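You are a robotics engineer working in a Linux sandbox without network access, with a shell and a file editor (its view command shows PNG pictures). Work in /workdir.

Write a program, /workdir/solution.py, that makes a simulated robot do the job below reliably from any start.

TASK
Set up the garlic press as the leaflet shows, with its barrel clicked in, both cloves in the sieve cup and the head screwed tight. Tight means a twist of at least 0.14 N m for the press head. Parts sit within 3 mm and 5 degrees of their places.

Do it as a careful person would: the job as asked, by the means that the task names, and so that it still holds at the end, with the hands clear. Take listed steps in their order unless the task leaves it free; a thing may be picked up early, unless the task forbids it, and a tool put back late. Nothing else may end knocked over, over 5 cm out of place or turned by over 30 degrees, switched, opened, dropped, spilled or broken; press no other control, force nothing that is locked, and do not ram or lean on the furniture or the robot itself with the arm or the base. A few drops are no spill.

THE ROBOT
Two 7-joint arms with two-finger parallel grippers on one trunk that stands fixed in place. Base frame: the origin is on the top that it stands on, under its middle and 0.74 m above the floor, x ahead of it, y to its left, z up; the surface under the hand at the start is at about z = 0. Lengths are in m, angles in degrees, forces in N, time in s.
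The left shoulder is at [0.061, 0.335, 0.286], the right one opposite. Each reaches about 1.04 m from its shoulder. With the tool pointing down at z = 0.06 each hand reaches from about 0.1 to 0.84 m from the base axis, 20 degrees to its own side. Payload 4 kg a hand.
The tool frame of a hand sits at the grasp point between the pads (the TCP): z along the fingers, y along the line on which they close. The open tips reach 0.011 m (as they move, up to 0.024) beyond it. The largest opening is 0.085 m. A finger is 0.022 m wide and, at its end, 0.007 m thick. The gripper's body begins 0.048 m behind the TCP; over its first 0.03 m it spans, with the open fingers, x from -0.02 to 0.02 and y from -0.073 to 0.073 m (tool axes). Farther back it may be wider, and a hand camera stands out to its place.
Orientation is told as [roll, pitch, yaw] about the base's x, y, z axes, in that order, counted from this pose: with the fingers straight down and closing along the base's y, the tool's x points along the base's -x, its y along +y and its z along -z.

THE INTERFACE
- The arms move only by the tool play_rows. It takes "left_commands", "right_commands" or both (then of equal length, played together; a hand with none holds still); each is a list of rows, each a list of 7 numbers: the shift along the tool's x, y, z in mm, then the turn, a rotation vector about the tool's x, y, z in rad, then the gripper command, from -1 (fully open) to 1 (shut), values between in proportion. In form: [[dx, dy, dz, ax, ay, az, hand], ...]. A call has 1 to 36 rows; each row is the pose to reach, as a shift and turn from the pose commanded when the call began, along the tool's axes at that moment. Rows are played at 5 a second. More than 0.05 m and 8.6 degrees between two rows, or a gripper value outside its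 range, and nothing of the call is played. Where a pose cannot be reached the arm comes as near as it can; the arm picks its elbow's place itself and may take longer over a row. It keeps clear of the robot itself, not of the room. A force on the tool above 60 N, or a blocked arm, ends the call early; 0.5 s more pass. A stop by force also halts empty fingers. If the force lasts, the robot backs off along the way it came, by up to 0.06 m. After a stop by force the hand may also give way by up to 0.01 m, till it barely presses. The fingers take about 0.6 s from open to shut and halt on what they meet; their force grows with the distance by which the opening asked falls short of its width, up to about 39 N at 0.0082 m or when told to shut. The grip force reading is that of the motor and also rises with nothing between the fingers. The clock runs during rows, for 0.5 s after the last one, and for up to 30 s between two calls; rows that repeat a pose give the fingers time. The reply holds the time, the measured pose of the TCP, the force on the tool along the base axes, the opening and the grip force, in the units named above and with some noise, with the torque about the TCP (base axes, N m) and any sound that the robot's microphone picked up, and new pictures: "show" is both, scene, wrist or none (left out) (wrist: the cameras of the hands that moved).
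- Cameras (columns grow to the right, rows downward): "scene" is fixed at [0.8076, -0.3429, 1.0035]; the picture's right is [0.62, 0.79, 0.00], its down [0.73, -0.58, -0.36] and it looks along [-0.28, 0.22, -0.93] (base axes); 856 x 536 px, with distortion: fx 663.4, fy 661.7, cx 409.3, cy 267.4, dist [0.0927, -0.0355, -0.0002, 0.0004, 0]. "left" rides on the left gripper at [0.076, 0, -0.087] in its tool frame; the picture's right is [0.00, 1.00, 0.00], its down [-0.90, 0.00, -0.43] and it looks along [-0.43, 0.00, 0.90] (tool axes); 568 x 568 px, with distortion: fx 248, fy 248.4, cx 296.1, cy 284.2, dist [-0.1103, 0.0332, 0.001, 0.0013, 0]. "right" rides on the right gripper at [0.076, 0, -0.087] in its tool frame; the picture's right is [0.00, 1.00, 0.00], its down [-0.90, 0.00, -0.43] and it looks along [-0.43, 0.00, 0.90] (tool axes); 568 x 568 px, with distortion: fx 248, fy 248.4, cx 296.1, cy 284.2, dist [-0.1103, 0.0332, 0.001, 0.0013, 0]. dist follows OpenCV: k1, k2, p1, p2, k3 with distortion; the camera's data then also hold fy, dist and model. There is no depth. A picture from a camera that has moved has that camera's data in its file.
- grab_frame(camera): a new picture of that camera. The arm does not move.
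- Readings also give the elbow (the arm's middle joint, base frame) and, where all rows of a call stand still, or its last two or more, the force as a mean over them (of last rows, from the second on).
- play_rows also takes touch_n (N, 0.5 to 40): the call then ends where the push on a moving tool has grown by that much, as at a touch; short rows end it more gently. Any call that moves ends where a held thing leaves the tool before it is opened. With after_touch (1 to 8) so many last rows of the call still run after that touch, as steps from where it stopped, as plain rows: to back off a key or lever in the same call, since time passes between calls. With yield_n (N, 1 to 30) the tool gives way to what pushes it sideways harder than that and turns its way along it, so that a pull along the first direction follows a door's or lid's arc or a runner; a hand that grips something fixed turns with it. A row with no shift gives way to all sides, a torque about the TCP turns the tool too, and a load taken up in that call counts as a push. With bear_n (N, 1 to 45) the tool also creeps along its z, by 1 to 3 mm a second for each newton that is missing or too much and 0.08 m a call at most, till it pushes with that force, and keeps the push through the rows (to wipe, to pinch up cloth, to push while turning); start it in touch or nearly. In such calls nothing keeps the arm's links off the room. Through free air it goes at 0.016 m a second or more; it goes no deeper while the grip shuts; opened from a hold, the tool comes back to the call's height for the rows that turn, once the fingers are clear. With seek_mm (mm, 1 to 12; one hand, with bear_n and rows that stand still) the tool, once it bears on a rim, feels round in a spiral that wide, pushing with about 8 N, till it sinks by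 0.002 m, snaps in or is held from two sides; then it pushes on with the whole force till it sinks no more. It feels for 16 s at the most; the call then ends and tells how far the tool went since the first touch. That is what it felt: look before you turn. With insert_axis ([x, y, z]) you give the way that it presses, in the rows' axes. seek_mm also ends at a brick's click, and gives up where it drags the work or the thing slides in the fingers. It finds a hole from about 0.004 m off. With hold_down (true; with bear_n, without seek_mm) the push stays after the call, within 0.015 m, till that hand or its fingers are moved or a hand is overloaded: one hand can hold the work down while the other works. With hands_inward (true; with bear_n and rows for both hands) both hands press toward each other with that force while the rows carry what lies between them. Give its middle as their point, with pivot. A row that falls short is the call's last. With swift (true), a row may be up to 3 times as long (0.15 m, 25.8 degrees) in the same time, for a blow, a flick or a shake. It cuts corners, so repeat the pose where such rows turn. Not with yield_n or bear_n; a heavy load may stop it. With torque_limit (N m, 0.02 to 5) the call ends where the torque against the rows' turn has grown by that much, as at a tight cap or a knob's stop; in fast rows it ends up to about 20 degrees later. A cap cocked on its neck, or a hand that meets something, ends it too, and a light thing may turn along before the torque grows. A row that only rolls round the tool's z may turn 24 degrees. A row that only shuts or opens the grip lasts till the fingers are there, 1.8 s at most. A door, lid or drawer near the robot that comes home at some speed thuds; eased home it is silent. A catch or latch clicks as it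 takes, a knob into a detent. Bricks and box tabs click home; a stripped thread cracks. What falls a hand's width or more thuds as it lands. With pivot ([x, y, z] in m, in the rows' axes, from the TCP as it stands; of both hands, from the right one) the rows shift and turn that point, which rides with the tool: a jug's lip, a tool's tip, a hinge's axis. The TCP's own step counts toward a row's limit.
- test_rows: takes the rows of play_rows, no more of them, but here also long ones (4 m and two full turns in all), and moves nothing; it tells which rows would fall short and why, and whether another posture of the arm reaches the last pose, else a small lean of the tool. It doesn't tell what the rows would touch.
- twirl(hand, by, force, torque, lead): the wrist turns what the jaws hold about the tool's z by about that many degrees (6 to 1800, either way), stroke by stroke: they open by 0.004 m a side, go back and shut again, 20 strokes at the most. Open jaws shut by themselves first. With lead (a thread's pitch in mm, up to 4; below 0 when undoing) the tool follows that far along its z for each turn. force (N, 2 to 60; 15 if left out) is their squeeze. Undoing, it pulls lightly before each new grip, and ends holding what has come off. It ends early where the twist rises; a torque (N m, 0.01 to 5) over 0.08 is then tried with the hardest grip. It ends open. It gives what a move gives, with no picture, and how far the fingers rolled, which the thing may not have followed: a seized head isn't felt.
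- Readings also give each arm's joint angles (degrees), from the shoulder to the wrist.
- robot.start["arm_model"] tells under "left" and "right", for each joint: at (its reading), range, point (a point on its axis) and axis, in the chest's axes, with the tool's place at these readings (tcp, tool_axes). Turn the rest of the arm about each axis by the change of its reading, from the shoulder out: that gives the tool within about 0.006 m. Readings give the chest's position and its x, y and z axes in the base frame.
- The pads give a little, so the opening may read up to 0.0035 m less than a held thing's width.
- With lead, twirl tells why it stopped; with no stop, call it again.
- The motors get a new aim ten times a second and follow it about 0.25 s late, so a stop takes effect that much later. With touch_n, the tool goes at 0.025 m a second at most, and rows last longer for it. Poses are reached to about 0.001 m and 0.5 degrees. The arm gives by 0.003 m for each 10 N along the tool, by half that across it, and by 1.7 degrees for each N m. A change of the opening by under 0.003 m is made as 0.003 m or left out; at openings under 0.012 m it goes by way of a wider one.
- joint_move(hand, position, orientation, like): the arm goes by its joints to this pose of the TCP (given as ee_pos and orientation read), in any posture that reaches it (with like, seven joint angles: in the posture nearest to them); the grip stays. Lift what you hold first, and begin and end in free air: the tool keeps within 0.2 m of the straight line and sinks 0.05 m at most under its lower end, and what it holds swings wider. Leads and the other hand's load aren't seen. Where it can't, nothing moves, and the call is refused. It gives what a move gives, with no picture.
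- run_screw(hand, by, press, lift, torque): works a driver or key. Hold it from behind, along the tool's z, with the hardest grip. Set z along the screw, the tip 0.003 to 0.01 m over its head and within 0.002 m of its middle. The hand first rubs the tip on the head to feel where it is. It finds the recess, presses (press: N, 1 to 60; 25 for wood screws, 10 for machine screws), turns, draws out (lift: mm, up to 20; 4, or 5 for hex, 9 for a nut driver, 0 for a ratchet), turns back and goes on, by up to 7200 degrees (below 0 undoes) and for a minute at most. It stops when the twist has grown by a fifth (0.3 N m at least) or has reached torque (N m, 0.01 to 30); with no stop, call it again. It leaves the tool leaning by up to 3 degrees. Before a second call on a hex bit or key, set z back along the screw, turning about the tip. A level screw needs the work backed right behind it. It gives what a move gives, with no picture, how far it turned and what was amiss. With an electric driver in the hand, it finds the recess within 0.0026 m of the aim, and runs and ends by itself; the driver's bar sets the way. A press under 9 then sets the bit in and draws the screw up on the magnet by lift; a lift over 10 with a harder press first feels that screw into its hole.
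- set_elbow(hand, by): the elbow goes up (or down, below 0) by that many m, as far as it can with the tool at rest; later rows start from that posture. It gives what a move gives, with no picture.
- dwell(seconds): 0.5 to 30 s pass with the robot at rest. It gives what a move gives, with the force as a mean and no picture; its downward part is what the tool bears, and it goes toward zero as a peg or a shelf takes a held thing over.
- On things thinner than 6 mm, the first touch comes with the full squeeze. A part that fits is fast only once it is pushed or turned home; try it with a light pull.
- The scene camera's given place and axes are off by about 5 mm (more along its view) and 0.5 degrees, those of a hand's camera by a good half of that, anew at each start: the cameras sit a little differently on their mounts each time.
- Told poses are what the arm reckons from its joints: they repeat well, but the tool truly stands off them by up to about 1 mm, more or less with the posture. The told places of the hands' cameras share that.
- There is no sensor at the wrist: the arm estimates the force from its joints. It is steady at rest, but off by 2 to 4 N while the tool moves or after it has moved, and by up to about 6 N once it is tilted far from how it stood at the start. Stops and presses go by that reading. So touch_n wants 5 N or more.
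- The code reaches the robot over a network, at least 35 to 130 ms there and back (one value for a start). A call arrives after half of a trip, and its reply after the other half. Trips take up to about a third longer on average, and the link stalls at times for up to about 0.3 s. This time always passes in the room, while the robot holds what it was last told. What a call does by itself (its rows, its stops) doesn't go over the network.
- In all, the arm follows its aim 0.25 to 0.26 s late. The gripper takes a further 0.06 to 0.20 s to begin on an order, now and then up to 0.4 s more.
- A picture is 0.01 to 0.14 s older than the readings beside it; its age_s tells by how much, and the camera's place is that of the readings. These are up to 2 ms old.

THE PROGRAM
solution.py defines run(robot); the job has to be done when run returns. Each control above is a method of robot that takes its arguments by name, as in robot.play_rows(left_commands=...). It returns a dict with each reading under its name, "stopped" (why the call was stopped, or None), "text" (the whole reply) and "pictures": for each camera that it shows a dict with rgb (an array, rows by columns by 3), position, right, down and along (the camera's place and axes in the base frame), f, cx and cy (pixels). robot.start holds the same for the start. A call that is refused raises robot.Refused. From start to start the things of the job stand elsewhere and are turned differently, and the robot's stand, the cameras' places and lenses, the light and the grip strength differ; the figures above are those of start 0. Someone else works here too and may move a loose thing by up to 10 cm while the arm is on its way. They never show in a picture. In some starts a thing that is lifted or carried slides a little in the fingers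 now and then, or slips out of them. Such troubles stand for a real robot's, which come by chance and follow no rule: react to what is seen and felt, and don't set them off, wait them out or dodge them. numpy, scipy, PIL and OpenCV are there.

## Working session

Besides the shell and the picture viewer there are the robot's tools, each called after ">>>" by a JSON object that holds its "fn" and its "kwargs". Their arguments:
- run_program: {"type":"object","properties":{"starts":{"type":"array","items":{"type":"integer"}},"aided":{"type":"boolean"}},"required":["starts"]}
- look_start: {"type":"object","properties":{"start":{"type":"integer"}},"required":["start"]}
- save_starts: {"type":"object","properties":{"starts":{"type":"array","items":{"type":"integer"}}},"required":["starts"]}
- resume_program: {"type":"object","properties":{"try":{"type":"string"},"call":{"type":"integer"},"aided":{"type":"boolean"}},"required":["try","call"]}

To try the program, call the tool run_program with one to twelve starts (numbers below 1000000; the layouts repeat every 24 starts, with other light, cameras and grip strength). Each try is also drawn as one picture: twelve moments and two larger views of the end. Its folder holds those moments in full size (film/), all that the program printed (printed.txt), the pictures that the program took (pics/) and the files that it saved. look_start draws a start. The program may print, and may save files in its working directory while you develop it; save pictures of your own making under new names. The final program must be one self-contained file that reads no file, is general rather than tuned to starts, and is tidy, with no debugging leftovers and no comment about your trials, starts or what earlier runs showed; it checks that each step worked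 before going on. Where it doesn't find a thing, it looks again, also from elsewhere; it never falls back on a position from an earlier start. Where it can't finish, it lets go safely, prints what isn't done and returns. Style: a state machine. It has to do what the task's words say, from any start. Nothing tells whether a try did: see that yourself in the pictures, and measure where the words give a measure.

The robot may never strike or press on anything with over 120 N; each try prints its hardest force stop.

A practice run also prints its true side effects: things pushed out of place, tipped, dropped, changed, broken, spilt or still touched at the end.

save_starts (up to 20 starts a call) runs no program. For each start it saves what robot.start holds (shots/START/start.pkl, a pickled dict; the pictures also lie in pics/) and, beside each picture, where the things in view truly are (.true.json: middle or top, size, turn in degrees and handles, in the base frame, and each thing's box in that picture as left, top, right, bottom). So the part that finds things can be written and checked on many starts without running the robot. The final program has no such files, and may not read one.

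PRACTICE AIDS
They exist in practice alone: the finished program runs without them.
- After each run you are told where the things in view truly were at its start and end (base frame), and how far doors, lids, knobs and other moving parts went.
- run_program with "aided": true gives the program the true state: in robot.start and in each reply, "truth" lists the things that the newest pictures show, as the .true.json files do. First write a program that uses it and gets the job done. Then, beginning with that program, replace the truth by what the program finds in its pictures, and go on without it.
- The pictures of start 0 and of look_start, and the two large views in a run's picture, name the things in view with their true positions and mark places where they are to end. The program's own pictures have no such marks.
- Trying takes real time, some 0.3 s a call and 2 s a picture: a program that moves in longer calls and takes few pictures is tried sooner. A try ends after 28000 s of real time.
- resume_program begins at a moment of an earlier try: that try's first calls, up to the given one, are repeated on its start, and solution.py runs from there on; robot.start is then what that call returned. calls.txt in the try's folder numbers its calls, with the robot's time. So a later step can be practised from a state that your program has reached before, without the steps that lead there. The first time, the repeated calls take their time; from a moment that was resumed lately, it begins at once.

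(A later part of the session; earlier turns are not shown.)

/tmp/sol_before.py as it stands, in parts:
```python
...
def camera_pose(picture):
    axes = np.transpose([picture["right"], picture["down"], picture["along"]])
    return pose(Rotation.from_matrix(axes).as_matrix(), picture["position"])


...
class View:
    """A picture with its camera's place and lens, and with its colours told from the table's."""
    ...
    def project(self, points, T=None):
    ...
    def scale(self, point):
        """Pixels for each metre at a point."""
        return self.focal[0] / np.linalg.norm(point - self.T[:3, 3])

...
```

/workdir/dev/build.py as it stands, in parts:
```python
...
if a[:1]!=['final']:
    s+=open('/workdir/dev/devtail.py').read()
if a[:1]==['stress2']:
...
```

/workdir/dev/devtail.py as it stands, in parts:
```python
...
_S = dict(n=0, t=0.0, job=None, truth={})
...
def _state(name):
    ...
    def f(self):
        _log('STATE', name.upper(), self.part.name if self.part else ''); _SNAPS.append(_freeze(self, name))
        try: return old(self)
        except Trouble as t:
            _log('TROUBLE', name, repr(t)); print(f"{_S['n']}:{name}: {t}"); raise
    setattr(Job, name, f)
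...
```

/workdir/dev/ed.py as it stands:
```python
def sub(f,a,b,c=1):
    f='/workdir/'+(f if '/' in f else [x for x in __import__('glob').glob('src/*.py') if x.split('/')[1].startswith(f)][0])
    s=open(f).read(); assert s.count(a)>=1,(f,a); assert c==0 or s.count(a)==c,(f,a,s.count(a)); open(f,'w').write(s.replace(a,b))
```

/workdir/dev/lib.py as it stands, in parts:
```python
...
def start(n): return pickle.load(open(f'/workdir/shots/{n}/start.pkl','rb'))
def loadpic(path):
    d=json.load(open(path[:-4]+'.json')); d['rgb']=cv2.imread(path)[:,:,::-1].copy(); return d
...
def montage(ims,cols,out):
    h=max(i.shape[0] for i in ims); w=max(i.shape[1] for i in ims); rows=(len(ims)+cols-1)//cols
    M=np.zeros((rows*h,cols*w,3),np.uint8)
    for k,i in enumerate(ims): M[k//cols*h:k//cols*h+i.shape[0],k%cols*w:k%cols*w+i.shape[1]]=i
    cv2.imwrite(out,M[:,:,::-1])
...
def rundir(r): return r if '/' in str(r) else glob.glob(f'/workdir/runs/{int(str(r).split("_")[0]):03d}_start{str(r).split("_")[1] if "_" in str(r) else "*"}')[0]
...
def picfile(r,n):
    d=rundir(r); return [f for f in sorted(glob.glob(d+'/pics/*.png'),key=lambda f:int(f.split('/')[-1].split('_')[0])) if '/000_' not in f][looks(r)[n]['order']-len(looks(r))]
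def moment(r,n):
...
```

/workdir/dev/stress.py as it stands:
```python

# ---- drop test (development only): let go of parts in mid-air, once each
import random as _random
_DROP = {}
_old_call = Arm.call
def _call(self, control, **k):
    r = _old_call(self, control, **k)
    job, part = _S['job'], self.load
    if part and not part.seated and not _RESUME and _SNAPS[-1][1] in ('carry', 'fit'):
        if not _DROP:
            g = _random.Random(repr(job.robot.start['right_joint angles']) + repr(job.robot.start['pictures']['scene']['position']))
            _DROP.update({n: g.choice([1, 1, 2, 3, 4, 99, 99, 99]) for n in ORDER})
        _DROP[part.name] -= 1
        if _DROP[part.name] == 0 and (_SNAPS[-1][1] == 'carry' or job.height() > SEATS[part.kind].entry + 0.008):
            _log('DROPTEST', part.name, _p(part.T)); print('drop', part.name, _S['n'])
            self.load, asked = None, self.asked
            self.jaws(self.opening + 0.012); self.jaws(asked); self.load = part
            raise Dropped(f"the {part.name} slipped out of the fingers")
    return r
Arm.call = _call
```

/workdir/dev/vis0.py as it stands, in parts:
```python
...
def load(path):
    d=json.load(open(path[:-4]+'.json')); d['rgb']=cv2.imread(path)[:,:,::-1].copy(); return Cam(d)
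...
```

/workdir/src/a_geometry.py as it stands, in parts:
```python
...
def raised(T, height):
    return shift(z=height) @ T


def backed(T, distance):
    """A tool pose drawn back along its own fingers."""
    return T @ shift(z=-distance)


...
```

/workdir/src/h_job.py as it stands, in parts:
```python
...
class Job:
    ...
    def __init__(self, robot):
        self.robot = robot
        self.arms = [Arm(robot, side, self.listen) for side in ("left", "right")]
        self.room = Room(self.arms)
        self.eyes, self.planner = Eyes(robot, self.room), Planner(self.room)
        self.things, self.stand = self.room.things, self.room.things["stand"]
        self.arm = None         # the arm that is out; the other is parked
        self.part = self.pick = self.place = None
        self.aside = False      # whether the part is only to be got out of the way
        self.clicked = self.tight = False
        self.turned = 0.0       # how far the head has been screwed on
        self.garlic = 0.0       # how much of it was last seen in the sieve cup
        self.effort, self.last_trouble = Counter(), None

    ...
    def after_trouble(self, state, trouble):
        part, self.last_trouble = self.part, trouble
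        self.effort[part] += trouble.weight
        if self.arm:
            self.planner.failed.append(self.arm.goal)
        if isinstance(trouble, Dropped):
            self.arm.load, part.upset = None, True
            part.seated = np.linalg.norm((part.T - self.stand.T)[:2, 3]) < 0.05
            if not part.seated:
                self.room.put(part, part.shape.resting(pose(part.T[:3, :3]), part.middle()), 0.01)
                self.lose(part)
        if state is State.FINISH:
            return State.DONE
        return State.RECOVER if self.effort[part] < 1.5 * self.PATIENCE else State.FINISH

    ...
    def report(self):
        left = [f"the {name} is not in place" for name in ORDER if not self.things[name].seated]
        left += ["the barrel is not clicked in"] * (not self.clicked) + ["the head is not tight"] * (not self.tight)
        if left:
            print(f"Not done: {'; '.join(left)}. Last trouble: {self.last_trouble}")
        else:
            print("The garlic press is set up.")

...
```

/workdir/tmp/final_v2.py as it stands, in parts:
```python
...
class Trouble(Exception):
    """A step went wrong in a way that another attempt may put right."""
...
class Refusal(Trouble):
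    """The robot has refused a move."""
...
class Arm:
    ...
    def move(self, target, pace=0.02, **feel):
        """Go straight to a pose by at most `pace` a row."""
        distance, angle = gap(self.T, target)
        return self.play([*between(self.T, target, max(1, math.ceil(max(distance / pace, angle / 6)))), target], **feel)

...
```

```bash
cd /workdir && sed -n 330,520p src/h_job.py
```

```text
    def release(self):
        arm, part = self.arm, self.part
        arm.load = None
        arm.jaws(self.pick.grip.opening)
        arm.move(backed(arm.T, 0.06))
        if part.seated:
            return State.CHECK
        self.room.put(part, settled(part.shape, part.T), 0.008)
        part.rest, part.crowds = lean(part.T), None
        return State.NEXT

    def check(self):
        """See that the part sits where it should; in doubt, look from other sides too. A clove's shadow
        looks a little like more garlic, so it takes more to believe that a second one has fallen in."""
        arm, part = self.arm or self.viewer(self.stand.middle(), 0.2), self.part
        enough = self.garlic + (0.11 if part.upset and self.garlic else 0.06)
        self.room.put(part, self.seat(self.home()), 0.0)
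        arm.jaws(WIDE)
        for view in self.circle(arm, part, part.shape.middle[2], [0.2] * 3, slant=0 if part.kind == "clove" else 22):
            if self.stand not in self.eyes.update(view):
                raise Trouble("the stand isn't seen under the hand")
            garlic = self.eyes.garlic(view) if part.kind == "clove" else self.garlic
            if garlic > enough or part.kind != "clove" and self.eyes.is_in_place(view, part):
                part.upset, self.garlic = False, garlic
                return State.NEXT
        self.turned, self.tight = 0.0, False
        self.lose(part)
        raise Trouble(f"the {part.name} doesn't sit where it should")

    def recover(self):
        """After a trouble: put down what is held, or back off with empty fingers."""
        arm = self.arm
        if arm is None:
            return State.NEXT if self.part else State.SURVEY
        if arm.load and self.part.seated:
            return State.RELEASE
        if arm.load:
            arm.move(raised(arm.T, 0.03))
            pick = self.pick._replace(hold=arm.hold, hover=arm.q)
            self.place = self.planner.upright(self.part, pick) or self.planner.lying(self.part, pick)
            if self.place is None:
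                raise Trouble(f"there is no room to put the {self.part.name} down")
            return State.CARRY
        if arm.opening > arm.asked + 0.003:
            arm.jaws(arm.opening + 0.012)
        for _ in range(3):
            if self.room.tool_gaps(arm.T[None], tool_points(arm.opening))[0] < 0.04:
                arm.move(backed(arm.T, 0.03))
        arm.jaws(WIDE)
        return State.CHECK if self.part and self.part.seated and not self.stand.lost else State.NEXT

    def finish(self):
        """Leave the hands empty and clear."""
        arm = self.arm
        if arm and arm.load:
            if not arm.load.seated:
                arm.move(raised(arm.T, -apply(arm.load.T, arm.load.shape.points)[:, 2].min()), touch_n=6)
            arm.load = None
            arm.jaws(self.pick.grip.opening)
            arm.move(backed(arm.T, 0.06))
        self.use(None)
        return State.DONE

    # -- putting the parts in ----------------------------------------------------

    def seat(self, height):
        """The part's pose at a height on the axis of what takes it, turned about as it is now."""
        below = {"catch cup": "stand", "yoke": "stand", "barrel": "yoke"}.get(self.part.kind, "barrel")
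        base = self.things[below]
        top = apply(inv(self.stand.T) @ base.T, base.shape.high[None] * UP)[0]
        spin = heading((inv(self.stand.T) @ self.part.T)[:3, 0])
        if self.part.kind == "yoke":
            spin -= wrap(spin, 180)
        if self.part.kind == "head" and not self.part.seated:       # so that its handle ends along the yoke
            spin -= wrap(spin - self.PLAY, 180)
        return self.stand.T @ shift(top[0], top[1], height) @ turn(2, spin)

    def home(self):
        """The height at which the part should sit by now."""
        seat = SEATS[self.part.kind]
        unscrewed = np.clip(1 - self.turned / self.THREAD, 0, 1) if self.part.kind == "head" else 0
        return seat.home + unscrewed * (seat.release - seat.home)

    def line_up(self):
        """Bring the held part down to just over its seat, going by pictures of both."""
        arm, part, seat = self.arm, self.part, SEATS[self.part.kind]
        for rise in (0.014, 0.004):
            view = self.eyes.look(arm)
            if not self.eyes.in_hand(view, arm):
                raise Trouble(f"the {part.name} isn't seen in the fingers")
            if part.kind == "sieve cup":
                part.T = self.eyes.right_way_round(view, part, part.T)
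                arm.hold = inv(arm.T) @ part.T
                if lean(part.T) > 90:
                    raise Trouble("the sieve cup is upside down")
            if self.stand not in self.eyes.update(view):
                raise Trouble("the stand isn't seen under the hand")
            if np.linalg.norm((self.seat(0) - part.T)[:2, 3]) > 0.015:
                raise Trouble("the stand has moved")
            arm.move(self.seat(seat.entry + rise) @ inv(arm.hold), pace=0.01)

    def height(self):
        return (inv(self.stand.T) @ self.part.T)[2, 3]

    def lower(self, height, force):
        """Lower the held part till it is at a height or meets that force. Returns its height."""
        self.arm.move(self.seat(height) @ inv(self.arm.hold), pace=0.004, touch_n=force)
        return self.height()

    def enter(self, aim, enough):
        """Lower the held part into its seat toward a height, till it gets at least as low as `enough`."""
        arm = self.arm
        for attempt in range(3):
            self.line_up()
            if self.lower(aim, 8) < enough:
                return
            if attempt:
                arm.stay(2, bear_n=10, seek_mm=3, insert_axis=(-arm.T[2, :3]).tolist())
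                if self.lower(aim, 8) < enough:
                    return
            arm.move(raised(arm.T, SEATS[self.part.kind].entry + 0.025 - self.height()))
        raise Trouble(f"the {self.part.name} won't go in")

    def fit_plain(self):
        seat = SEATS[self.part.kind]
        self.enter(seat.release - 0.002 * (seat.release - seat.home < 0.005), seat.release + 0.003)

    def spin(self, degrees, pace=8.0, **feel):
        """Turn the hand clockwise about the part's axis. Returns the angle that it went, and
        whether a twist stopped it."""
        arm, before = self.arm, self.arm.T
        axis = shift(*self.part.T[:3, 3]) @ turn(2, heading(self.part.T[:3, 0]))
        tool = inv(arm.hold) if arm.load else inv(axis) @ arm.T
        way = axis @ turn(2, -np.linspace(0, degrees, 2 + int(abs(degrees) / pace))[1:]) @ tool
        stopped = arm.play([*way, way[-1]], **feel)
        return degrees / 2 + wrap(heading(before[:3, 0]) - heading(arm.T[:3, 0]) - degrees / 2), stopped

    def fit_barrel(self):
        """Turn the barrel on the yoke, pressing lightly, till its hexagon drops in."""
        arm, shoulder = self.arm, 0.070
        self.enter(shoulder - 0.007, shoulder + 0.004)
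        step = math.copysign(11, -arm.chain.wound(arm.q))
        for aside in [(0, 0), *ring(0.001, 5)]:
            for _ in range(6):
                if self.height() < shoulder - 0.004:
                    self.lower(SEATS["barrel"].home, 15)
                    return
                self.spin(step, pace=1.5, bear_n=7)
            step = -step
            arm.move(shift(*aside, 0.003) @ self.seat(shoulder) @ inv(arm.hold))
        raise Trouble("the barrel's hexagon doesn't drop in")

    def press_home(self):
        """Press down, ever harder, till the barrel is heard to click."""
        arm = self.arm
        for force in (32, 45):
            if not self.clicked:
                arm.stay(6, bear_n=force)
        for _ in range(3):      # the push is still on, and each step adds a few newtons to it
            if not self.clicked:
                arm.move(raised(arm.T, -0.002), pace=0.001)
        if not self.clicked:
            raise Trouble("the barrel doesn't click in", 4)

    def screw(self):
        """Screw the head down. Toward the thread's end it goes by short strokes, till its handle
        is seen to stay behind the fingers as they slip round it. A stroke that the twist has
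        stopped doesn't count: the hand then springs back and takes the head along."""
        arm, stalls = self.arm, 0
        while self.turned < 2 * self.THREAD and stalls < 4:
            stroke = 15 if stalls else np.clip(self.THREAD - 45 - self.turned, 15, 180)
            if arm.chain.wound(arm.q) > (55 if stroke > 40 else 115):
                self.regrip()
            elif stalls:
                self.regrip(0)
            stroke, handle = min(stroke, 135 - arm.chain.wound(arm.q)), heading(arm.hold[:3, 0])
            pace, limit = (8, 0.6) if stroke > 15 else (3, 1.3)
            went, stopped = self.spin(stroke, pace, bear_n=8, torque_limit=limit)
            if not self.eyes.in_hand(self.eyes.look(arm), arm, twisted=True):
                raise Trouble("the head isn't seen in the fingers")
            behind = abs(wrap(heading(arm.hold[:3, 0]) - handle, 180))
            self.turned += went - behind
            stalls = stalls + 1 if behind > 7 or stopped else 0
            if behind > max(7, went - 4) and not stopped and self.turned > self.THREAD - 90:
                self.tight = True
                return
            if not self.clicked:
                raise Trouble("the barrel has popped out of its catch")
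        raise Trouble("the head jams on its thread" if stalls else "the head's thread doesn't take", 3)
```

```bash
cd /workdir && cat src/d_room.py
```

```text
# ----------------------------------------------------------------------------
# What stands where, and how to get round it
# ----------------------------------------------------------------------------

class Thing:
    def __init__(self, name, kind=None):
        self.name, self.kind = name, kind or name
        self.shape = SHAPES[self.kind]
        self.T = None           # its pose as last seen
        self.doubt = 0.0        # how far (m) that pose may be off
        self.lost = True
        self.seated = False     # whether it is in its place on the stand
        self.rest = lean(RESTS.get(self.kind, [[FLAT]])[0][0])      # how it leant when it was last inspected
        self.upset = False      # whether it may have fallen since
        self.ghosts = []        # places where it seemed to be, but wasn't at the next look
        self.crowds = None      # the part that can't be taken while this one stands by

    def middle(self):
        return apply(self.T, self.shape.middle[None])[0]


@lru_cache(None)
def hand_points(millimetres):
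    """Points on the gripper: close together on the fingers, farther apart and standing off behind them."""
    fine, middle, coarse = (hand_shape(millimetres).skin(*how) for how in ((0.006,), (0.01,), (0.015, 0.005)))
    return np.vstack([fine[fine[:, 2] > -0.02], middle[np.abs(middle[:, 2] + 0.043) < 0.023],
                      coarse[coarse[:, 2] < -0.064]])


def tool_points(opening, load=None, hold=None):
    points = hand_points(round(1000 * opening))
    return np.vstack([points, apply(hold, load.shape.skin(0.009))]) if load else points


def distances(shape, T, points):
    """Distances of points from a shape; exact only where they come near it."""
    local = (points - T[:3, 3]) @ T[:3, :3]
    d = np.linalg.norm(np.maximum(np.maximum(shape.low - local, local - shape.high), 0), axis=-1)
    near = d < 0.15
    d[near] = shape.distance(local[near])
    return d


class Balls:
    """An arm as it stands in the way of a camera."""

    def __init__(self, centres, radii):
        self.centres, self.radii = centres, radii

    def hides(self, points, eye, margin):
        way, to = unit(points - eye), self.centres - eye
        along = np.clip(way @ to.T, 0, np.linalg.norm(points - eye, axis=1)[:, None])
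        return np.any(np.sum(to ** 2, 1) - 2 * along * (way @ to.T) + along ** 2 < (self.radii + margin) ** 2, 1)


def hidden(points, eye, screens):
    """Which points lie behind one of the screens, given as (shape, pose, margin)."""
    behind = np.zeros(len(points), bool)
    for shape, T, margin in screens:
        back = inv(T)
        behind[~behind] = shape.hides(apply(back, points[~behind]), apply(back, eye[None])[0], margin)
    return behind


class Room:
    """The table with the things on it, the robot, and the space that the arms keep to."""

    REACH = np.array([(-0.2, -0.53), (0.72, 0.47)])
    PARKED = np.array([0.0, -15, 0, 65, 0, 110, 0])

    def __init__(self, arms):
        self.arms = arms
        self.things = {name: Thing(name) for name in SHAPES if name != "clove"}
        self.things.update({name: Thing(name, "clove") for name in ("first clove", "second clove")})
        self.random = np.random.default_rng(0)

    def known(self, skip=()):
        return [t for t in self.things.values() if t.T is not None and t not in skip]

    def obstacles(self, skip=()):
        return [(MAST, FLAT, 0.006)] + [(t.shape, t.T, t.doubt * (t.kind != "saucer")) for t in self.known(skip)
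                                        if not (t.lost and t.kind == "clove")]

    def clearance(self, points, skip):
        """How far points keep from the things and the mast."""
        return np.min([distances(shape, T, points) - doubt for shape, T, doubt in self.obstacles(skip)], 0)

    def sliding_gaps(self, points, part):
        """How far each set of a part's points keeps from the other things and from the robot's feet."""
        feet = [np.linalg.norm(points[..., :2] - arm.chain.shoulder[:2], axis=-1) - 0.047 for arm in self.arms]
        return np.min([self.clearance(points, (part,)), *feet], 0).min(-1)

    def loose(self):
        """The things that stand by themselves."""
        return [t for t in self.things.values() if not t.seated and all(t is not arm.load for arm in self.arms)]

    def parts(self, thing):
        """A thing's shape, for the stand with those of the parts seated on it, in its own frame."""
        riders = [t for t in self.known() if t.seated and thing.kind == "stand" and t.kind != "clove"]
        return [(t.shape, inv(thing.T) @ t.T) for t in [thing] + riders]

    def put(self, thing, T, doubt):
        """Record where a thing is; seated parts go with the stand."""
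        for rider in self.known():
            if rider.seated and thing.kind == "stand":
                rider.T = T @ inv(thing.T) @ rider.T
        thing.T, thing.doubt, thing.lost = T, doubt, False

    def platforms(self, thing):
        """What a thing can lie on other than the table: (height, pose, half sizes)."""
        stand, saucer, yoke, barrel = (self.things[name] for name in ("stand", "saucer", "yoke", "barrel"))
        found = []
        if not saucer.lost and (thing.kind == "clove" or thing.upset):
            found.append((0.004, saucer.T, (0.045, 0.045)))
        if not stand.lost and thing.upset:
            found.append((0.015, stand.T, (0.085, 0.055)))
        if not stand.lost and thing.upset and yoke.seated and (thing.kind == "clove" or not barrel.seated):
            found.append((0.08, yoke.T, (0.07, 0.035)))
        return found

    def floor(self, thing):
        """The height of a thing that is on no known platform. Cloves come in the saucer, seen or not."""
        return 0.004 if thing.kind == "clove" and not thing.upset and self.things["saucer"].lost else 0.0

    def supports(self, thing, area):
        """The heights and areas where a thing may lie."""
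        return [(self.floor(thing), area)] + [(height, T[:2, 3] + np.outer((-1, 1), (1, 1)) * np.hypot(*half))
                                              for height, T, half in self.platforms(thing)]

    def rests_at(self, thing, place, height):
        """Whether there may be something at that height under a place."""
        inside = {h: np.min(half - np.abs(apply(inv(T), place[None])[0, :2])) for h, T, half in self.platforms(thing)}
        margin = 0.5 * thing.shape.radius * thing.upset
        return inside[height] > -margin if height in inside else max(inside.values(), default=-1) < margin

    def has_room(self, thing, T):
        """Whether a thing could be at a pose: not going through another, nor where its like is known to be."""
        shape, others = thing.shape, [t for t in self.known((thing,)) if not t.lost]
        points, middle = apply(T, shape.skin(0.009)), apply(T, shape.middle[None])[0]
        share = 0.5 if shape.tint == "steel" else 0.25
        return (all(np.mean(distances(t.shape, t.T, points) < -0.002) < 0.1 for t in others) and
                all(np.linalg.norm(middle - t.middle()) > share * (shape.thickness + t.shape.thickness)
                    for t in others if t.shape.tint == shape.tint))

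    def may_perch(self, part):
        """Whether a part that could come to lie at any lean has fallen on or near the stand."""
        return (part.upset and part.kind not in ("yoke", "clove")
                and np.linalg.norm((part.middle() - self.things["stand"].middle())[:2]) < 0.13)

    def blocks_stand(self, part):
        """Whether a part has fallen onto the stand, where it is in the way of the others."""
        stand = self.things["stand"]
        return (part.upset and part.kind != "clove" and not (part.seated or part.lost or stand.lost)
                and distances(stand.shape, stand.T, apply(part.T, part.shape.skin(0.009))).min() < 0.005)

    def screens(self, looking=None):
        """What stands between a camera and the table: (shape, pose, margin)."""
        found = [(MAST, FLAT, 0.01)] + [(t.shape, t.T, 0.01) for t in self.known() if t.kind == "leaflet"]
        for arm in self.arms:
            balls = arm.chain.balls(*arm.chain.forward(arm.q[None])[:2])[0]
            count = LINKS - 1 if arm is looking else len(balls)
            foot = balls[0] * [1, 1, 0.2]
            found.append((Balls(np.vstack([foot, balls[:count]]), np.r_[BALLS[0], BALLS[:count]]), FLAT, 0.005))
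        if looking:
            found.append((hand_shape(round(1000 * looking.opening)), looking.T, 0.002))
        return found

    def free_spots(self, part):
        """Some clear spots of the table to put a part down on, with their costs."""
        spots = lattice(np.arange(0.12, 0.73, 0.02), np.arange(-0.34, 0.37, 0.02), [0.03])
        clear = self.clearance(spots, (part,)) - part.shape.radius
        spans = np.array([np.linalg.norm(spots[:, :2] - arm.chain.shoulder[:2], axis=1) for arm in self.arms])
        stand = self.things["stand"].middle()
        handy = np.abs(spans - 0.48) + 0.3 * np.array([np.linalg.norm(stand[:2] - arm.chain.shoulder[:2]) > 0.68
                                                       for arm in self.arms])[:, None]
        cost = (3 * np.linalg.norm(spots - stand, axis=1) + 2 * np.linalg.norm(spots - part.middle(), axis=1)
                + 3 * np.maximum(0, 1 - clear / 0.07) + 20 * np.maximum(0, handy.min(0) - 0.12))
        cost[(clear < 0.02) | (spans.min(0) < 0.17)] = np.inf
        if part.crowds:
            cost[np.linalg.norm(spots - part.crowds.middle(), axis=1) < 0.3] = np.inf
        chosen = []
        while len(chosen) < 6 and np.isfinite(cost.min()):
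            chosen.append((spots[cost.argmin()], cost.min()))
            cost[np.linalg.norm(spots - chosen[-1][0], axis=1) < 0.07] = np.inf
        return chosen

    def bounds(self):
        """The space round the robot, widened where things of the job stand."""
        places = [t.middle()[:2] + side for t in self.known() if t.kind != "leaflet" for side in (-0.13, 0.13)]
        corners = np.vstack([self.REACH, *places])
        return corners.min(0), corners.max(0)

    def tool_gaps(self, tools, points, skip=()):
        """For each tool pose, how far the points that ride with it keep from the table and the things."""
        floor = 0.28 if self.things["leaflet"].T is None else 0.0
        gaps = (tools[:, 2, :3] @ points.T).min(1) + tools[:, 2, 3] - floor
        middle = (points.min(0) + points.max(0)) / 2
        radius, centres = np.linalg.norm(points - middle, axis=1).max(), apply(tools, middle[None])[:, 0]
        for shape, T, doubt in self.obstacles(skip):
            near = np.flatnonzero((distances(shape, T, centres) < radius + 0.035) & (gaps > 0))
            if len(near):
                local = apply(inv(T) @ tools[near], points)
                rows, columns = np.nonzero(np.all((local > shape.low - 0.035) & (local < shape.high + 0.035), 2))
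                np.minimum.at(gaps, near[rows], shape.distance(local[rows, columns]) - doubt)
        return gaps

    def arm_gaps(self, arm, q, skip=(), other_parked=True):
        """For each posture, how far the arm keeps from the room, the things and the rest of the robot."""
        balls = arm.chain.balls(*arm.chain.forward(q)[:2])
        other, = (a for a in self.arms if a is not arm)
        others = other.chain.balls(*other.chain.forward((self.PARKED if other_parked else other.q)[None])[:2])[0]
        low, high = self.bounds()
        gaps = np.minimum(balls[..., :2] - low, high - balls[..., :2]).min(2)
        gaps = np.minimum(gaps, (np.linalg.norm(balls[:, :, None] - others, axis=3) - BALLS).min(2) - 0.02)
        own = np.linalg.norm(balls[:, LINKS - 2:, None] - balls[:, None, :9], axis=3) - BALLS[:9]
        gaps[:, LINKS - 2:] = np.minimum(gaps[:, LINKS - 2:], own.min(2))
        links = balls[:, 4:LINKS]
        gaps[:, 4:LINKS] = np.min([gaps[:, 4:LINKS], links[..., 2], self.clearance(links, skip)], 0)
        return (gaps - BALLS)[:, 4:].min(1)

    def is_clear(self, arm, way, points, part):
        """Whether the arm may go through these postures while it handles a part."""
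        return (way is not None and self.arm_gaps(arm, way, (part,)).min() > 0.01
                and self.tool_gaps(arm.chain.forward(way)[0], points, (part,)).min() > 0)

    def postures(self, arm, targets, near, costs, skip=(), laden=False):
        """Postures that reach one of the tool poses, the best first: (cost, number of the pose, angles)."""
        which, q = arm.chain.postures(targets)
        swing = np.abs(q - near).max(1) / 200 + np.abs(q - near).sum(1) / 600
        cost = arm.chain.strain(q) + costs[which] + swing + 3 * laden * np.maximum(0, swing - 0.8)
        given, each = Counter(), 2
        order = np.argsort(cost)
        while len(order):
            batch, order = order[:120], order[120:]
            exact, reached = arm.chain.solve(targets[which[batch]], q[batch])
            for i in np.flatnonzero(reached & (self.arm_gaps(arm, exact, skip) > 0.02)):
                number = which[batch[i]]
                given[number] += 1
                if given[number] <= each:
                    yield cost[batch[i]], number, exact[i]
            order = order[np.array([given[number] < each for number in which[order]], bool)]

    def route(self, arm, goal):
        """Postures to swing through to a goal. A load is carried as low as is safe."""
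        chain, points, skip = arm.chain, tool_points(arm.opening, arm.load, arm.hold), (arm.load,)

        def spare(q):
            return np.minimum(self.arm_gaps(arm, q, skip, other_parked=False) - 0.015,
                              self.tool_gaps(chain.forward(q)[0], points, skip) - 0.02)

        def heights(T):
            return (T[:, 2, :3] @ points.T).min(1) + T[:, 2, 3]

        shares, levels = lattice([0, 0.2, 0.4, 0.6, 0.8, 1], [0.04, 0.07, 0.11, 0.15, 0.22, 0.32]).T
        seeds = arm.q + shares[:, None] * (goal - arm.q)
        targets = chain.forward(seeds)[0]
        targets[:, 2, 3] += levels - heights(targets)
        nodes = np.vstack([arm.q, goal, chain.solve(targets, seeds)[0]])
        for extra in (0, 120, 400):
            stray = self.random.normal(0, 1, (extra, 7)) * self.random.uniform(5, 50, (extra, 1))
            middles = arm.q + self.random.uniform(0, 1, (extra, 1)) * (goal - arm.q)
            nodes = np.vstack([nodes, np.clip(middles + stray, chain.low + 5, chain.high - 5)])
            spares = spare(nodes)
            kept = (spares > 0) | (np.arange(len(nodes)) < 2)
            nodes, allowed = nodes[kept], np.minimum(spares[kept] - 0.001, 0)
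            height = heights(chain.forward(nodes)[0])
            cost = 1 + np.abs(nodes[:, None] - nodes).max(2) / 20
            if arm.load:
                cost *= 1 + 12 * (height[:, None] + height)
            checked = set()
            for _ in range(250):
                before = dijkstra(cost, indices=1, return_predecessors=True)[1]
                path = [0]
                while path[-1] > 1 or len(path) == 1:
                    path.append(before[path[-1]])
                if path[-1] < 0:
                    break
                for a, b in zip(path, path[1:]):
                    if (a, b) not in checked:
                        checked.add((a, b))
                        way = np.linspace(nodes[a], nodes[b], 3 + int(np.abs(nodes[a] - nodes[b]).sum() / 5))
                        if spare(way).min() < min(allowed[a], allowed[b]):
                            cost[a, b] = cost[b, a] = 0
                            break
                else:
                    return nodes[path[1:]]
        raise Trouble(f"no free way for the {arm.side} arm")

    def travel(self, arm, goal):
        """Swing to a posture in stretches so short that the tool stays near a straight line.
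        A stretch that the robot refuses is halved."""
        arm.goal = arm.chain.forward(goal[None])[0][0]
        if np.abs(goal - arm.q).max() < 0.5:
            return
        stops = list(self.route(arm, goal))
        while stops:
            track = arm.chain.forward(np.linspace(arm.q, stops[0], 11))[0][:, :3, 3]
            bulge = np.linalg.norm(track - np.linspace(track[0], track[-1], 11), axis=1).max()
            if bulge < 0.12 and track[:, 2].min() > min(track[0, 2], track[-1, 2]) - 0.03:
                try:
                    arm.swing(stops[0])
                    del stops[0]
                    continue
                except Refusal:
                    if np.abs(stops[0] - arm.q).max() < 8:
                        raise
            stops.insert(0, (arm.q + stops[0]) / 2)

    def park(self, arm):
        """Fold the arm up high, out of the way of the other arm and of the scene camera."""
        self.travel(arm, np.r_[self.PARKED[:6], np.clip(arm.q[6], -165, 165)])
```

```bash
cd /workdir && for n in 191 194 198 200 209; do python - <<EOF
import json
d=json.load(open('runs/076_start157/pics/${n}_right.json'))
print($n,{k:d[k] for k in d if k in('position','along','down')})
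EOF
done; dev/py dev/pics.py 76_157 191 194 198 200 2>&1 | tail -n 3; cat dev/pics.py
```

```text
191 {'position': [0.5399, -0.2118, 0.2667], 'down': [-0.4659, -0.8147, 0.3453], 'along': [-0.1745, -0.2979, -0.9385]}
194 {'position': [0.8392, -0.1387, 0.2261], 'down': [-0.8551, -0.4917, -0.1646], 'along': [0.141, 0.0851, -0.9863]}
198 {'position': [0.7745, -0.0738, 0.1709], 'down': [0.3096, -0.7663, 0.5629], 'along': [0.734, -0.1836, -0.6538]}
200 {'position': [0.8022, -0.064, 0.1294], 'down': [0.3016, -0.7711, 0.5608], 'along': [0.7245, -0.197, -0.6605]}
209 {'position': [0.576, -0.0963, 0.1882], 'down': [0.5839, -0.5805, -0.5675], 'along': [-0.3995, 0.4031, -0.8233]}
    def looks(r): return pickle.load(open(rundir(r)+'/looks.pkl','rb'))
                                     ~~~~^^^^^^^^^^^^^^^^^^^^^^^^^^^^^
FileNotFoundError: [Errno 2] No such file or directory: '/workdir/runs/076_start157/looks.pkl'
import sys, glob, cv2, numpy as np
# pics.py RUN_START n n n ... -> tmp/m.png : the program's pictures by log number (centre crop with :c)
from lib import *
ims = []
for a in sys.argv[2:]:
    room, eyes, arm, v = moment(sys.argv[1], int(a.split(':')[0]))
    im = v.rgb.astype(np.uint8)
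    if arm: im = im[20:400, 100:480]
    ims.append(cv2.resize(im, (330, 330)))
montage(ims, 4, '/workdir/tmp/m.png')
```

```bash
cd /workdir && cat > solution.py <<'EOF'
def run(robot):
    def short(t): return "\n".join(l for l in t.splitlines() if not l.startswith(("left", "chest")))
    print(short(robot.start["text"]))
    rows = [[0, 0, -15 * (i + 1), 0, 0, 0, -0.4] for i in range(4)]
    print(robot.test_rows(right_commands=rows)["text"])
    print(short(robot.play_rows(right_commands=rows)["text"]))
    print(short(robot.play_rows(right_commands=[[0, 0, 0, 0, 0, 0, -1]] * 3)["text"]))
    print(robot.test_rows(right_commands=rows)["text"])
    print(short(robot.play_rows(right_commands=rows[:2])["text"]))
EOF
cat src/g_plans.py | sed -n 1,400p | grep -n "follow\|is_clear\|backed\|def " 
```

```text
19:def make_grip(kind, tip, tilt, width, spins, seats, cost=0.0, spare=16, turned=FLAT):
21:    at = backed(shift(*np.array(tip) / 1000) @ turned @ turn(1, tilt) @ TOOL_DOWN, finger_reach(width / 1000))
29:def round_grips(kind, width, level, tilts, seats_up_to=-1, cost=0.0):
37:def end_grip(kind, length):
42:def clove_grip(depth, tilt, about, roll, cost):
50:def grips(kind):
78:def hooks():
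85:def rough_grips(part):
94:        tool = backed(tips @ shift(y=(low + high) / 2), finger_reach(high - low))
102:def jaw_points(grip):
108:def over_table(shape, grip, side):
114:def upright_leans(kind):
119:def seating_grips(kind):
124:def standing_grips(kind):
129:def settled(shape, T):
150:    def __init__(self, room):
154:    def shunned(self, tools):
158:    def picks(self, arm, part, allowed):
169:                             + self.shunned(backed(T, self.APPROACH)))
174:            way = arm.chain.follow(q, backed(T, self.APPROACH))
175:            if (room.is_clear(arm, way, tool_points(grip.opening), part)
176:                    and room.is_clear(arm, arm.chain.follow(q, raised(T, self.LIFT)), tool_points(grip.width), part)):
180:    def places(self, part, pick, targets, costs, rise, seats):
191:            way = arm.chain.follow(q, raised(T, rise))
192:            if (room.is_clear(arm, way, tool_points(grip.width), part)
193:                    and room.is_clear(arm, arm.chain.follow(q, backed(T, 0.06)), tool_points(grip.opening), part)
197:    def can_spin(self, arm, part, q):
201:        return all(self.room.is_clear(arm, arm.chain.follow(q, *(T @ turn(2, np.linspace(0, by, 5)))),
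204:    def at_seat(self, part, pick):
210:    def on_table(self, part, pick, attitudes, then=None):
222:    def can_take(self, part, T, allowed, to_seat=False):
230:    def leaning(self, part, pick, sides):
236:    def upright(self, part, pick):
239:    def lying(self, part, pick):
245:    def draws(self, part):
262:    def dragged(self, draws, part, pick):
267:            way = arm.chain.follow(pick.hover, tool, end, backed(end, 0.06))
268:            if self.room.is_clear(arm, way, jaw_points(pick.grip), part):
272:    def outlook(self, arm, point, distance, slant=0, axis=UP, unlike=()):
294:    def ways(self, part, aside):
306:    def plan(self, part, extra, aside=False):
326:    def hindrance(self, part, extra):
329:        def frees(other):
```

>>> {"fn": "resume_program", "kwargs": {"try": "076_start157", "call": 181}}

```text
start 157: the program ran to its end; ended at 334 s after 5 calls; force stops 0; side effects: press yoke is still touched; picture: runs/077_start157/film.png
truly, at the start (base frame, m): press stand middle [0.531, -0.232, 0.044], turned 9.0 degrees; steel catch cup middle [0.473, -0.106, 0.016], turned -79.0 degrees; press yoke middle [0.749, -0.098, 0.005], turned 33.0 degrees; steel sieve cup middle [0.705, -0.233, 0.022], turned 144.0 degrees; plump garlic clove middle [0.258, -0.142, 0.011], turned 27.0 degrees; plump garlic clove middle [0.289, -0.121, 0.011], turned 43.0 degrees; brass barrel middle [0.731, -0.318, 0.029], turned 161.0 degrees; press head middle [0.915, -0.098, 0.027], turned 65.0 degrees; leaflet middle [0.6, 0.194, 0.133], turned -10.0 degrees; white saucer middle [0.275, -0.131, 0.008], turned 35.0 degrees
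truly, at the end (base frame, m): press stand middle [0.531, -0.232, 0.044], turned 9.0 degrees; steel catch cup middle [0.532, -0.232, 0.031], turned -116.0 degrees; press yoke middle [0.531, -0.232, 0.075], turned 8.0 degrees; steel sieve cup middle [0.532, -0.232, 0.083], turned 151.0 degrees; plump garlic clove middle [0.534, -0.223, 0.077], turned 1.0 degrees; plump garlic clove middle [0.527, -0.239, 0.075], turned -44.0 degrees; brass barrel middle [0.531, -0.232, 0.087], turned -170.0 degrees; press head middle [0.539, -0.058, 0.035], turned -10.0 degrees; leaflet middle [0.6, 0.194, 0.133], turned -10.0 degrees; white saucer middle [0.272, -0.131, 0.008], turned 35.0 degrees
t: 329.6
right_ee_pos: [0.5499, -0.069, 0.0415]
right_orientation: [0.2, 68.5, -44.7]
right_force: [-1.2, 2.6, -0.3]
right_mean force: [-1.27, 2.79, -0.66]
right_moment: [-0.14, -0.44, 0.27]
right_gripper_width: 0.0416
right_gripper_force: 0.1
right_joint angles: [0.8, 88.5, -17.4, 30.7, -33.7, 107.2, 130.2]
right_elbow: [0.481, -0.3299, 0.299]
right joints allow a turn about the tool's z of: [310.0, -50.0]
right hand would fall short: row 4 (row 4: joint 6 at its end (1 is at the shoulder); short by 0.015 m and 0.0 degrees; no clear posture reaches the last pose from here; it does with the tool turned by [4.0, -4.0, -14.0] degrees about the base axes)
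t: 331.3
right_ee_pos: [0.5798, -0.0982, 0.0582]
right_orientation: [0.3, 68.2, -44.9]
right_force: [-1.1, 5.0, -0.8]
right_moment: [-0.25, -0.36, 0.42]
right_gripper_width: 0.0596
right_gripper_force: 0.0
right_joint angles: [-0.2, 96.2, -37.5, 9.7, -16.7, 118.6, 120.9]
right_elbow: [0.4792, -0.3381, 0.2441]
right hand out of reach, approached as far as the arm can: row 4 (row 4: joint 6 at its end (1 is at the shoulder); short by 0.015 m and 0.0 degrees)
right joints allow a turn about the tool's z of: [300.0, -50.0]
t: 332.9
right_ee_pos: [0.5786, -0.0969, 0.0574]
right_orientation: [0.5, 68.4, -44.5]
right_force: [-1.1, 8.1, -2.6]
right_mean force: [-2.46, 7.15, -1.68]
right_moment: [-0.1, -0.24, 0.58]
right_gripper_width: 0.0853
right_gripper_force: 0.0
right_joint angles: [-0.3, 96.1, -37.4, 10.5, -16.8, 118.2, 121.2]
right_elbow: [0.4792, -0.339, 0.2449]
right joints allow a turn about the tool's z of: [300.0, -50.0]
right hand would fall short: row 1, 2, 3, 4 (row 1: joint 6 at its end (1 is at the shoulder); short by 0.009 m and 0.0 degrees; no clear posture reaches the last pose from here; it does with the tool turned by [8.0, -8.0, -28.0] degrees about the base axes)
t: 334.4
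right_ee_pos: [0.5823, -0.1032, 0.0608]
right_orientation: [0.5, 67.9, -44.8]
right_force: [-0.7, 5.0, 0.1]
right_moment: [-0.31, -0.37, 0.41]
right_gripper_width: 0.0601
right_gripper_force: 0.1
right_joint angles: [-1.3, 97.6, -62.1, 9.2, 6.9, 118.5, 118.4]
right_elbow: [0.4779, -0.3479, 0.236]
right hand out of reach, approached as far as the arm can: row 1 (row 1: joint 6 at its end (1 is at the shoulder); short by 0.009 m and 0.0 degrees)
right joints allow a turn about the tool's z of: [290.0, -60.0]
```

```bash
cd /workdir && sed -n 1,40p src/a_geometry.py && python - <<'EOF'
import sys; sys.path.insert(0,'dev')
from ed import sub
sub('c','''    def jaws(self, opening):
''','''    def back_off(self, distance):
        """Draw the empty hand back along its fingers or, where it can't go that way, upward."""
        for way in (backed, raised):
            with suppress(Trouble):
                return self.move(way(self.T, distance))

    def jaws(self, opening):
''')
sub('c','''class Refusal(Trouble):
    """The robot has refused a move."""
''','''class Refusal(Trouble):
    """The robot has refused a move."""


class OutOfReach(Trouble):
    """The arm has gone as far as its joints allow."""
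''')
sub('c','''        if "out of reach" in reply["text"] or stop and not expected:
            raise Trouble(f"the {self.side} arm stopped short: {stop or 'out of reach'}", 3 if stop else 1)
''','''        if stop and not expected:
            raise Trouble(f"the {self.side} arm stopped short: {stop}", 3)
        if "out of reach" in reply["text"]:
            raise OutOfReach(f"the {self.side} arm can't reach far enough")
''')
sub('h','arm.move(backed(arm.T, 0.06))','arm.back_off(0.06)',2)
sub('h','arm.move(backed(arm.T, 0.03))','arm.back_off(0.03)')
sub('h','''            arm.move(raised(arm.T, 0.03))
            pick =''','''            with suppress(OutOfReach):
                arm.move(raised(arm.T, 0.03))
            pick =''')
sub('a','from enum import','from contextlib import suppress\nfrom enum import')
EOF
python dev/build.py; sed -n 176,243p src/g_plans.py
```

```text
"""Sets up a garlic press as its leaflet shows: catch cup, yoke, barrel, sieve cup, two cloves, head.

Things are found and measured by fitting their edges to the cameras' pictures. One arm works at a time,
while the other is parked. The state machine at the end of the file takes each part through

    NEXT -> INSPECT -> PLAN -> APPROACH -> GRASP -> CARRY -> FIT -> FASTEN -> RELEASE -> CHECK

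A part that isn't where it was seen is looked for in SEARCH, or in SCAN if it may have fallen on the stand.
A part that can't go to its seat with the grip at hand goes by DRAG or SET_DOWN and is taken again.
A step that fails raises a Trouble, which leads to RECOVER, or to FINISH when a part has to be given up.
"""

import math
from collections import Counter, namedtuple
from enum import Enum
from functools import lru_cache, partial
from itertools import islice

import cv2
import numpy as np
from scipy.sparse.csgraph import dijkstra
from scipy.spatial.transform import Rotation

# ----------------------------------------------------------------------------
# Poses (4 x 4 matrices, metres) and solids
# ----------------------------------------------------------------------------

UP = np.array([0.0, 0.0, 1.0])
TOOL_DOWN = np.diag([-1.0, 1.0, -1.0, 1.0])


def unit(v):
    v = np.asarray(v, float)
    return v / np.maximum(np.linalg.norm(v, axis=-1, keepdims=True), 1e-12)


def wrap(degrees, period=360.0):
    return (degrees + period / 2) % period - period / 2


2423 lines
                    and room.is_clear(arm, arm.chain.follow(q, raised(T, self.LIFT)), tool_points(grip.width), part)):
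                served.add(id(grip))
                yield Pick(cost, arm, grip, inv(T) @ part.T, way[-1])

    def places(self, part, pick, targets, costs, rise, seats):
        """Those of the targets that the arm can lower the held part to from `rise` above, the best first."""
        room, arm, grip, tools = self.room, pick.arm, pick.grip, targets @ inv(pick.hold)
        gaps = room.tool_gaps(tools, jaw_points(grip), (part,))
        good = np.flatnonzero(gaps > 0.0003)
        if not len(good):
            return
        costs = costs + np.maximum(0, 1 - gaps / 0.008) + 0.5 * (tools[:, 2, 0] < -0.3)
        costs += self.shunned(raised(tools, rise))
        for cost, number, q in room.postures(arm, tools[good], pick.hover, costs[good], (part,), True):
            T = tools[good[number]]
            way = arm.chain.follow(q, raised(T, rise))
            if (room.is_clear(arm, way, tool_points(grip.width), part)
                    and room.is_clear(arm, arm.chain.follow(q, backed(T, 0.06)), tool_points(grip.opening), part)
                    and (not seats or part.kind not in ("barrel", "head") or self.can_spin(arm, part, q))):
                yield Place(cost, targets[good[number]], way[-1], seats)

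    def can_spin(self, arm, part, q):
        """Whether the wrist is free to turn as far as this part needs."""
        T, points, wound = arm.chain.forward(q[None])[0][0], tool_points(WIDE), arm.chain.wound(q)
        turns = (150 - wound, -110 - wound) if part.kind == "head" else (math.copysign(70, -wound),)
        return all(self.room.is_clear(arm, arm.chain.follow(q, *(T @ turn(2, np.linspace(0, by, 5)))),
                                      points[points[:, 2] < 0], part) for by in turns)

    def at_seat(self, part, pick):
        seat = SEATS[part.kind]
        targets = self.room.things["stand"].T @ shift(z=seat.release) @ turn(2, seat.spins)
        rise = max(seat.entry, 0.09) + 0.025 - seat.release
        return next(self.places(part, pick, targets, np.zeros(len(targets)), rise, True), None)

    def on_table(self, part, pick, attitudes, then=None):
        """A free spot to put the part down at in one of the attitudes, given with their costs,
        and where it can be taken again with one of the grips `then`."""
        spots = self.room.free_spots(part)
        for R, extra in attitudes if spots else ():
            poses = np.array([part.shape.resting(turn(2, yaw) @ R, spot) for spot, _ in spots for yaw in ANY_SPIN])
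            costs = np.repeat([cost + extra for _, cost in spots], len(ANY_SPIN))
            for place in islice(self.places(part, pick, poses, costs, self.LIFT, False), 0, 40, 4):
                if then is None or self.can_take(part, settled(part.shape, place.target), then):
                    return place
        return None

    def can_take(self, part, T, allowed, to_seat=False):
        """Whether an arm could take the part with one of these grips if it were at T."""
        now, part.T = part.T, T
        possible = any(not to_seat or self.at_seat(part, pick)
                       for arm in self.room.arms for pick in islice(self.picks(arm, part, allowed), 2))
        part.T = now
        return possible

    def leaning(self, part, pick, sides):
        """The attitudes, with their costs, in which the held part leans that far about the closing line."""
        closing = turn(2, 90 - heading(inv(pick.hold)[:3, 1]))
        grip = pick.grip._replace(at=closing @ inv(pick.hold))
        return [(turn(1, side) @ closing, abs(side) / 10) for side in sides if over_table(part.shape, grip, side)]

    def upright(self, part, pick):
        return self.on_table(part, pick, self.leaning(part, pick, upright_leans(part.kind)), seating_grips(part.kind))

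    def lying(self, part, pick):
        side = lean(RESTS[part.kind][1][0])
        on_its_side = 45 < lean(part.T) < 135
        attitudes = [(pose(part.T[:3, :3]), 0.0)] if on_its_side else self.leaning(part, pick, (side, -side))
        return self.on_table(part, pick, attitudes, standing_grips(part.kind))
```

```bash
cd /workdir && cat > dev/cloves.py <<'EOF'
# cloves.py RUN_START:x:y ... -> tmp/m.png : the last view from above into the open barrel
import sys
from lib import *
ims=[]
for a in sys.argv[1:]:
    r,x,y=a.split(':'); d=rundir(r); P=np.array([float(x),float(y),0.085]); best=None
    for f in sorted(glob.glob(d+'/pics/*.png')):
        if 'scene' in f: continue
        j=json.load(open(f[:-4]+'.json')); to=P-np.array(j['position'])
        if np.linalg.norm(to)>0.26 or -to[2]/np.linalg.norm(to)<0.95: continue
        p=loadpic(f); v=View(p,camera_pose(p),[]); c=v.project(P[None])[0]; k=150/(0.034*v.scale(P))
        M=np.array([[k,0,150-k*c[0]],[0,k,150-k*c[1]]])
        share=cv2.warpAffine(v.tints['olive'].astype(np.float32),M,(300,300))[90:210,90:210].mean()
        if share>0.2 and np.linalg.norm(to)>0.175: best=(cv2.warpAffine(p['rgb'],M,(300,300),flags=cv2.INTER_CUBIC),f.split('/')[-1][:3])
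    im,n=best if best else (np.zeros((300,300,3),np.uint8),'none')
    cv2.putText(im,r+' '+n,(4,18),0,0.6,(255,255,255),2); ims.append(im)
montage(ims,5,'/workdir/tmp/m.png')
EOF
grep -n "^import\|^from" dev/lib.py; sed -i '2s/.*/import sys, json/' dev/cloves.py; dev/py dev/cloves.py 74_148:0.228:0.007 74_149:0.222:0.026 74_150:0.484:-0.093 74_151:0.219:0.022 75_152:0.508:-0.172 75_153:0.226:0.09 75_154:0.135:0.008 76_155:0.55:-0.236 76_156:0.295:0.099
```

```text
2:import glob,json,pickle,sys,time
```

View /workdir/tmp/m.png

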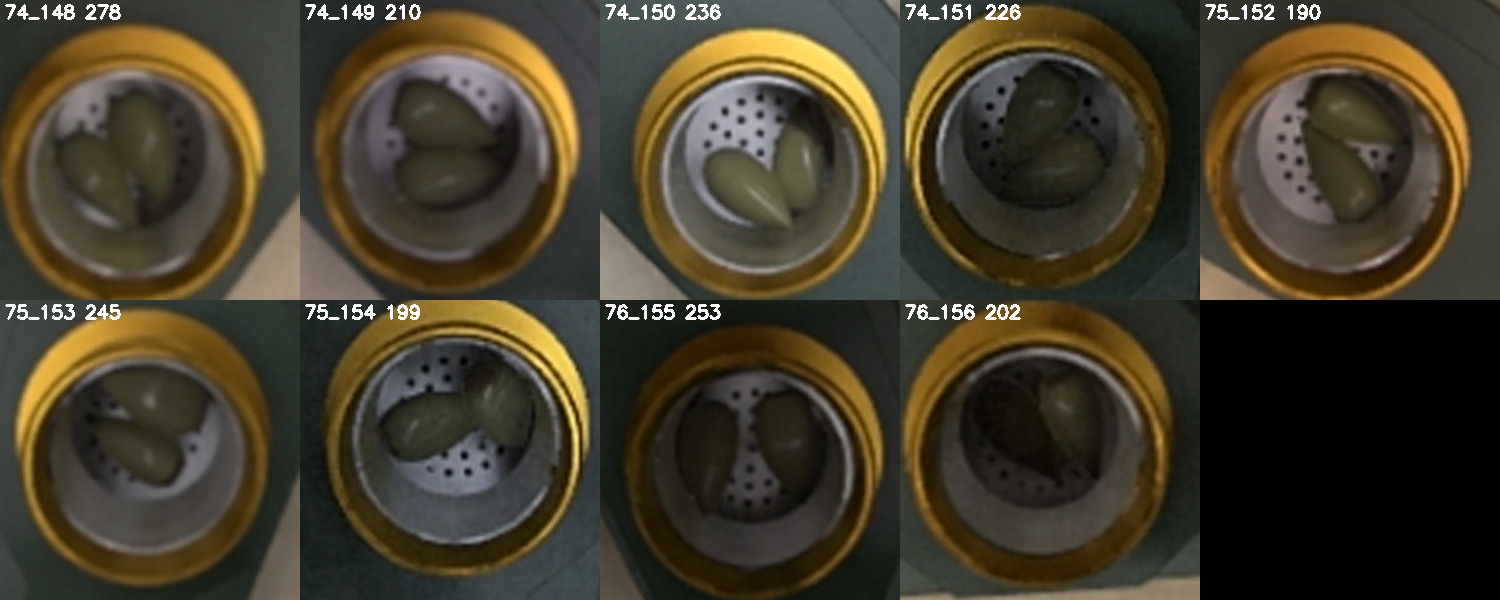

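```bash
cd /workdir && python - <<'EOF'
import sys; sys.path.insert(0,'dev')
from ed import sub
sub('c','''    def back_off(self, distance):
        """Draw the empty hand back along its fingers or, where it can't go that way, upward."""
        for way in (backed, raised):
            with suppress(Trouble):
                return self.move(way(self.T, distance))
''','''    def lift(self, height):
        """Go up by a height, or as far as the arm can."""
        with suppress(OutOfReach):
            self.move(raised(self.T, height))

    def back_off(self, distance):
        """Draw the empty hand back along its fingers or, where it can't go that way, upward."""
        try:
            self.move(backed(self.T, distance))
        except Trouble:
            self.lift(distance)
''')
sub('h','''            with suppress(OutOfReach):
                arm.move(raised(arm.T, 0.03))
''','''            arm.lift(0.03)
''')
sub('h','self.effort, self.last_trouble = Counter(), None','self.effort = Counter()')
sub('h','''        part, self.last_trouble = self.part, trouble
''','''        print(f"Setback: {trouble}.")
        part = self.part
''')
sub('h','''print(f"Not done: {'; '.join(left)}. Last trouble: {self.last_trouble}")''','''print(f"Not done: {'; '.join(left)}.")''')
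sub('dev/devtail.py','''; print(f"{_S['n']}:{name}: {t}"); raise''','; raise')
EOF
grep -n "last_trouble" src/*.py dev/*.py; python dev/build.py
```

```text
dev/t_mc.py:47:    print(n,k,'ok' if ok else f'FAIL {job.last_trouble}',what,' '.join(job.out),f'{time.time()-t0:.0f}s',flush=True); return job
2429 lines
```

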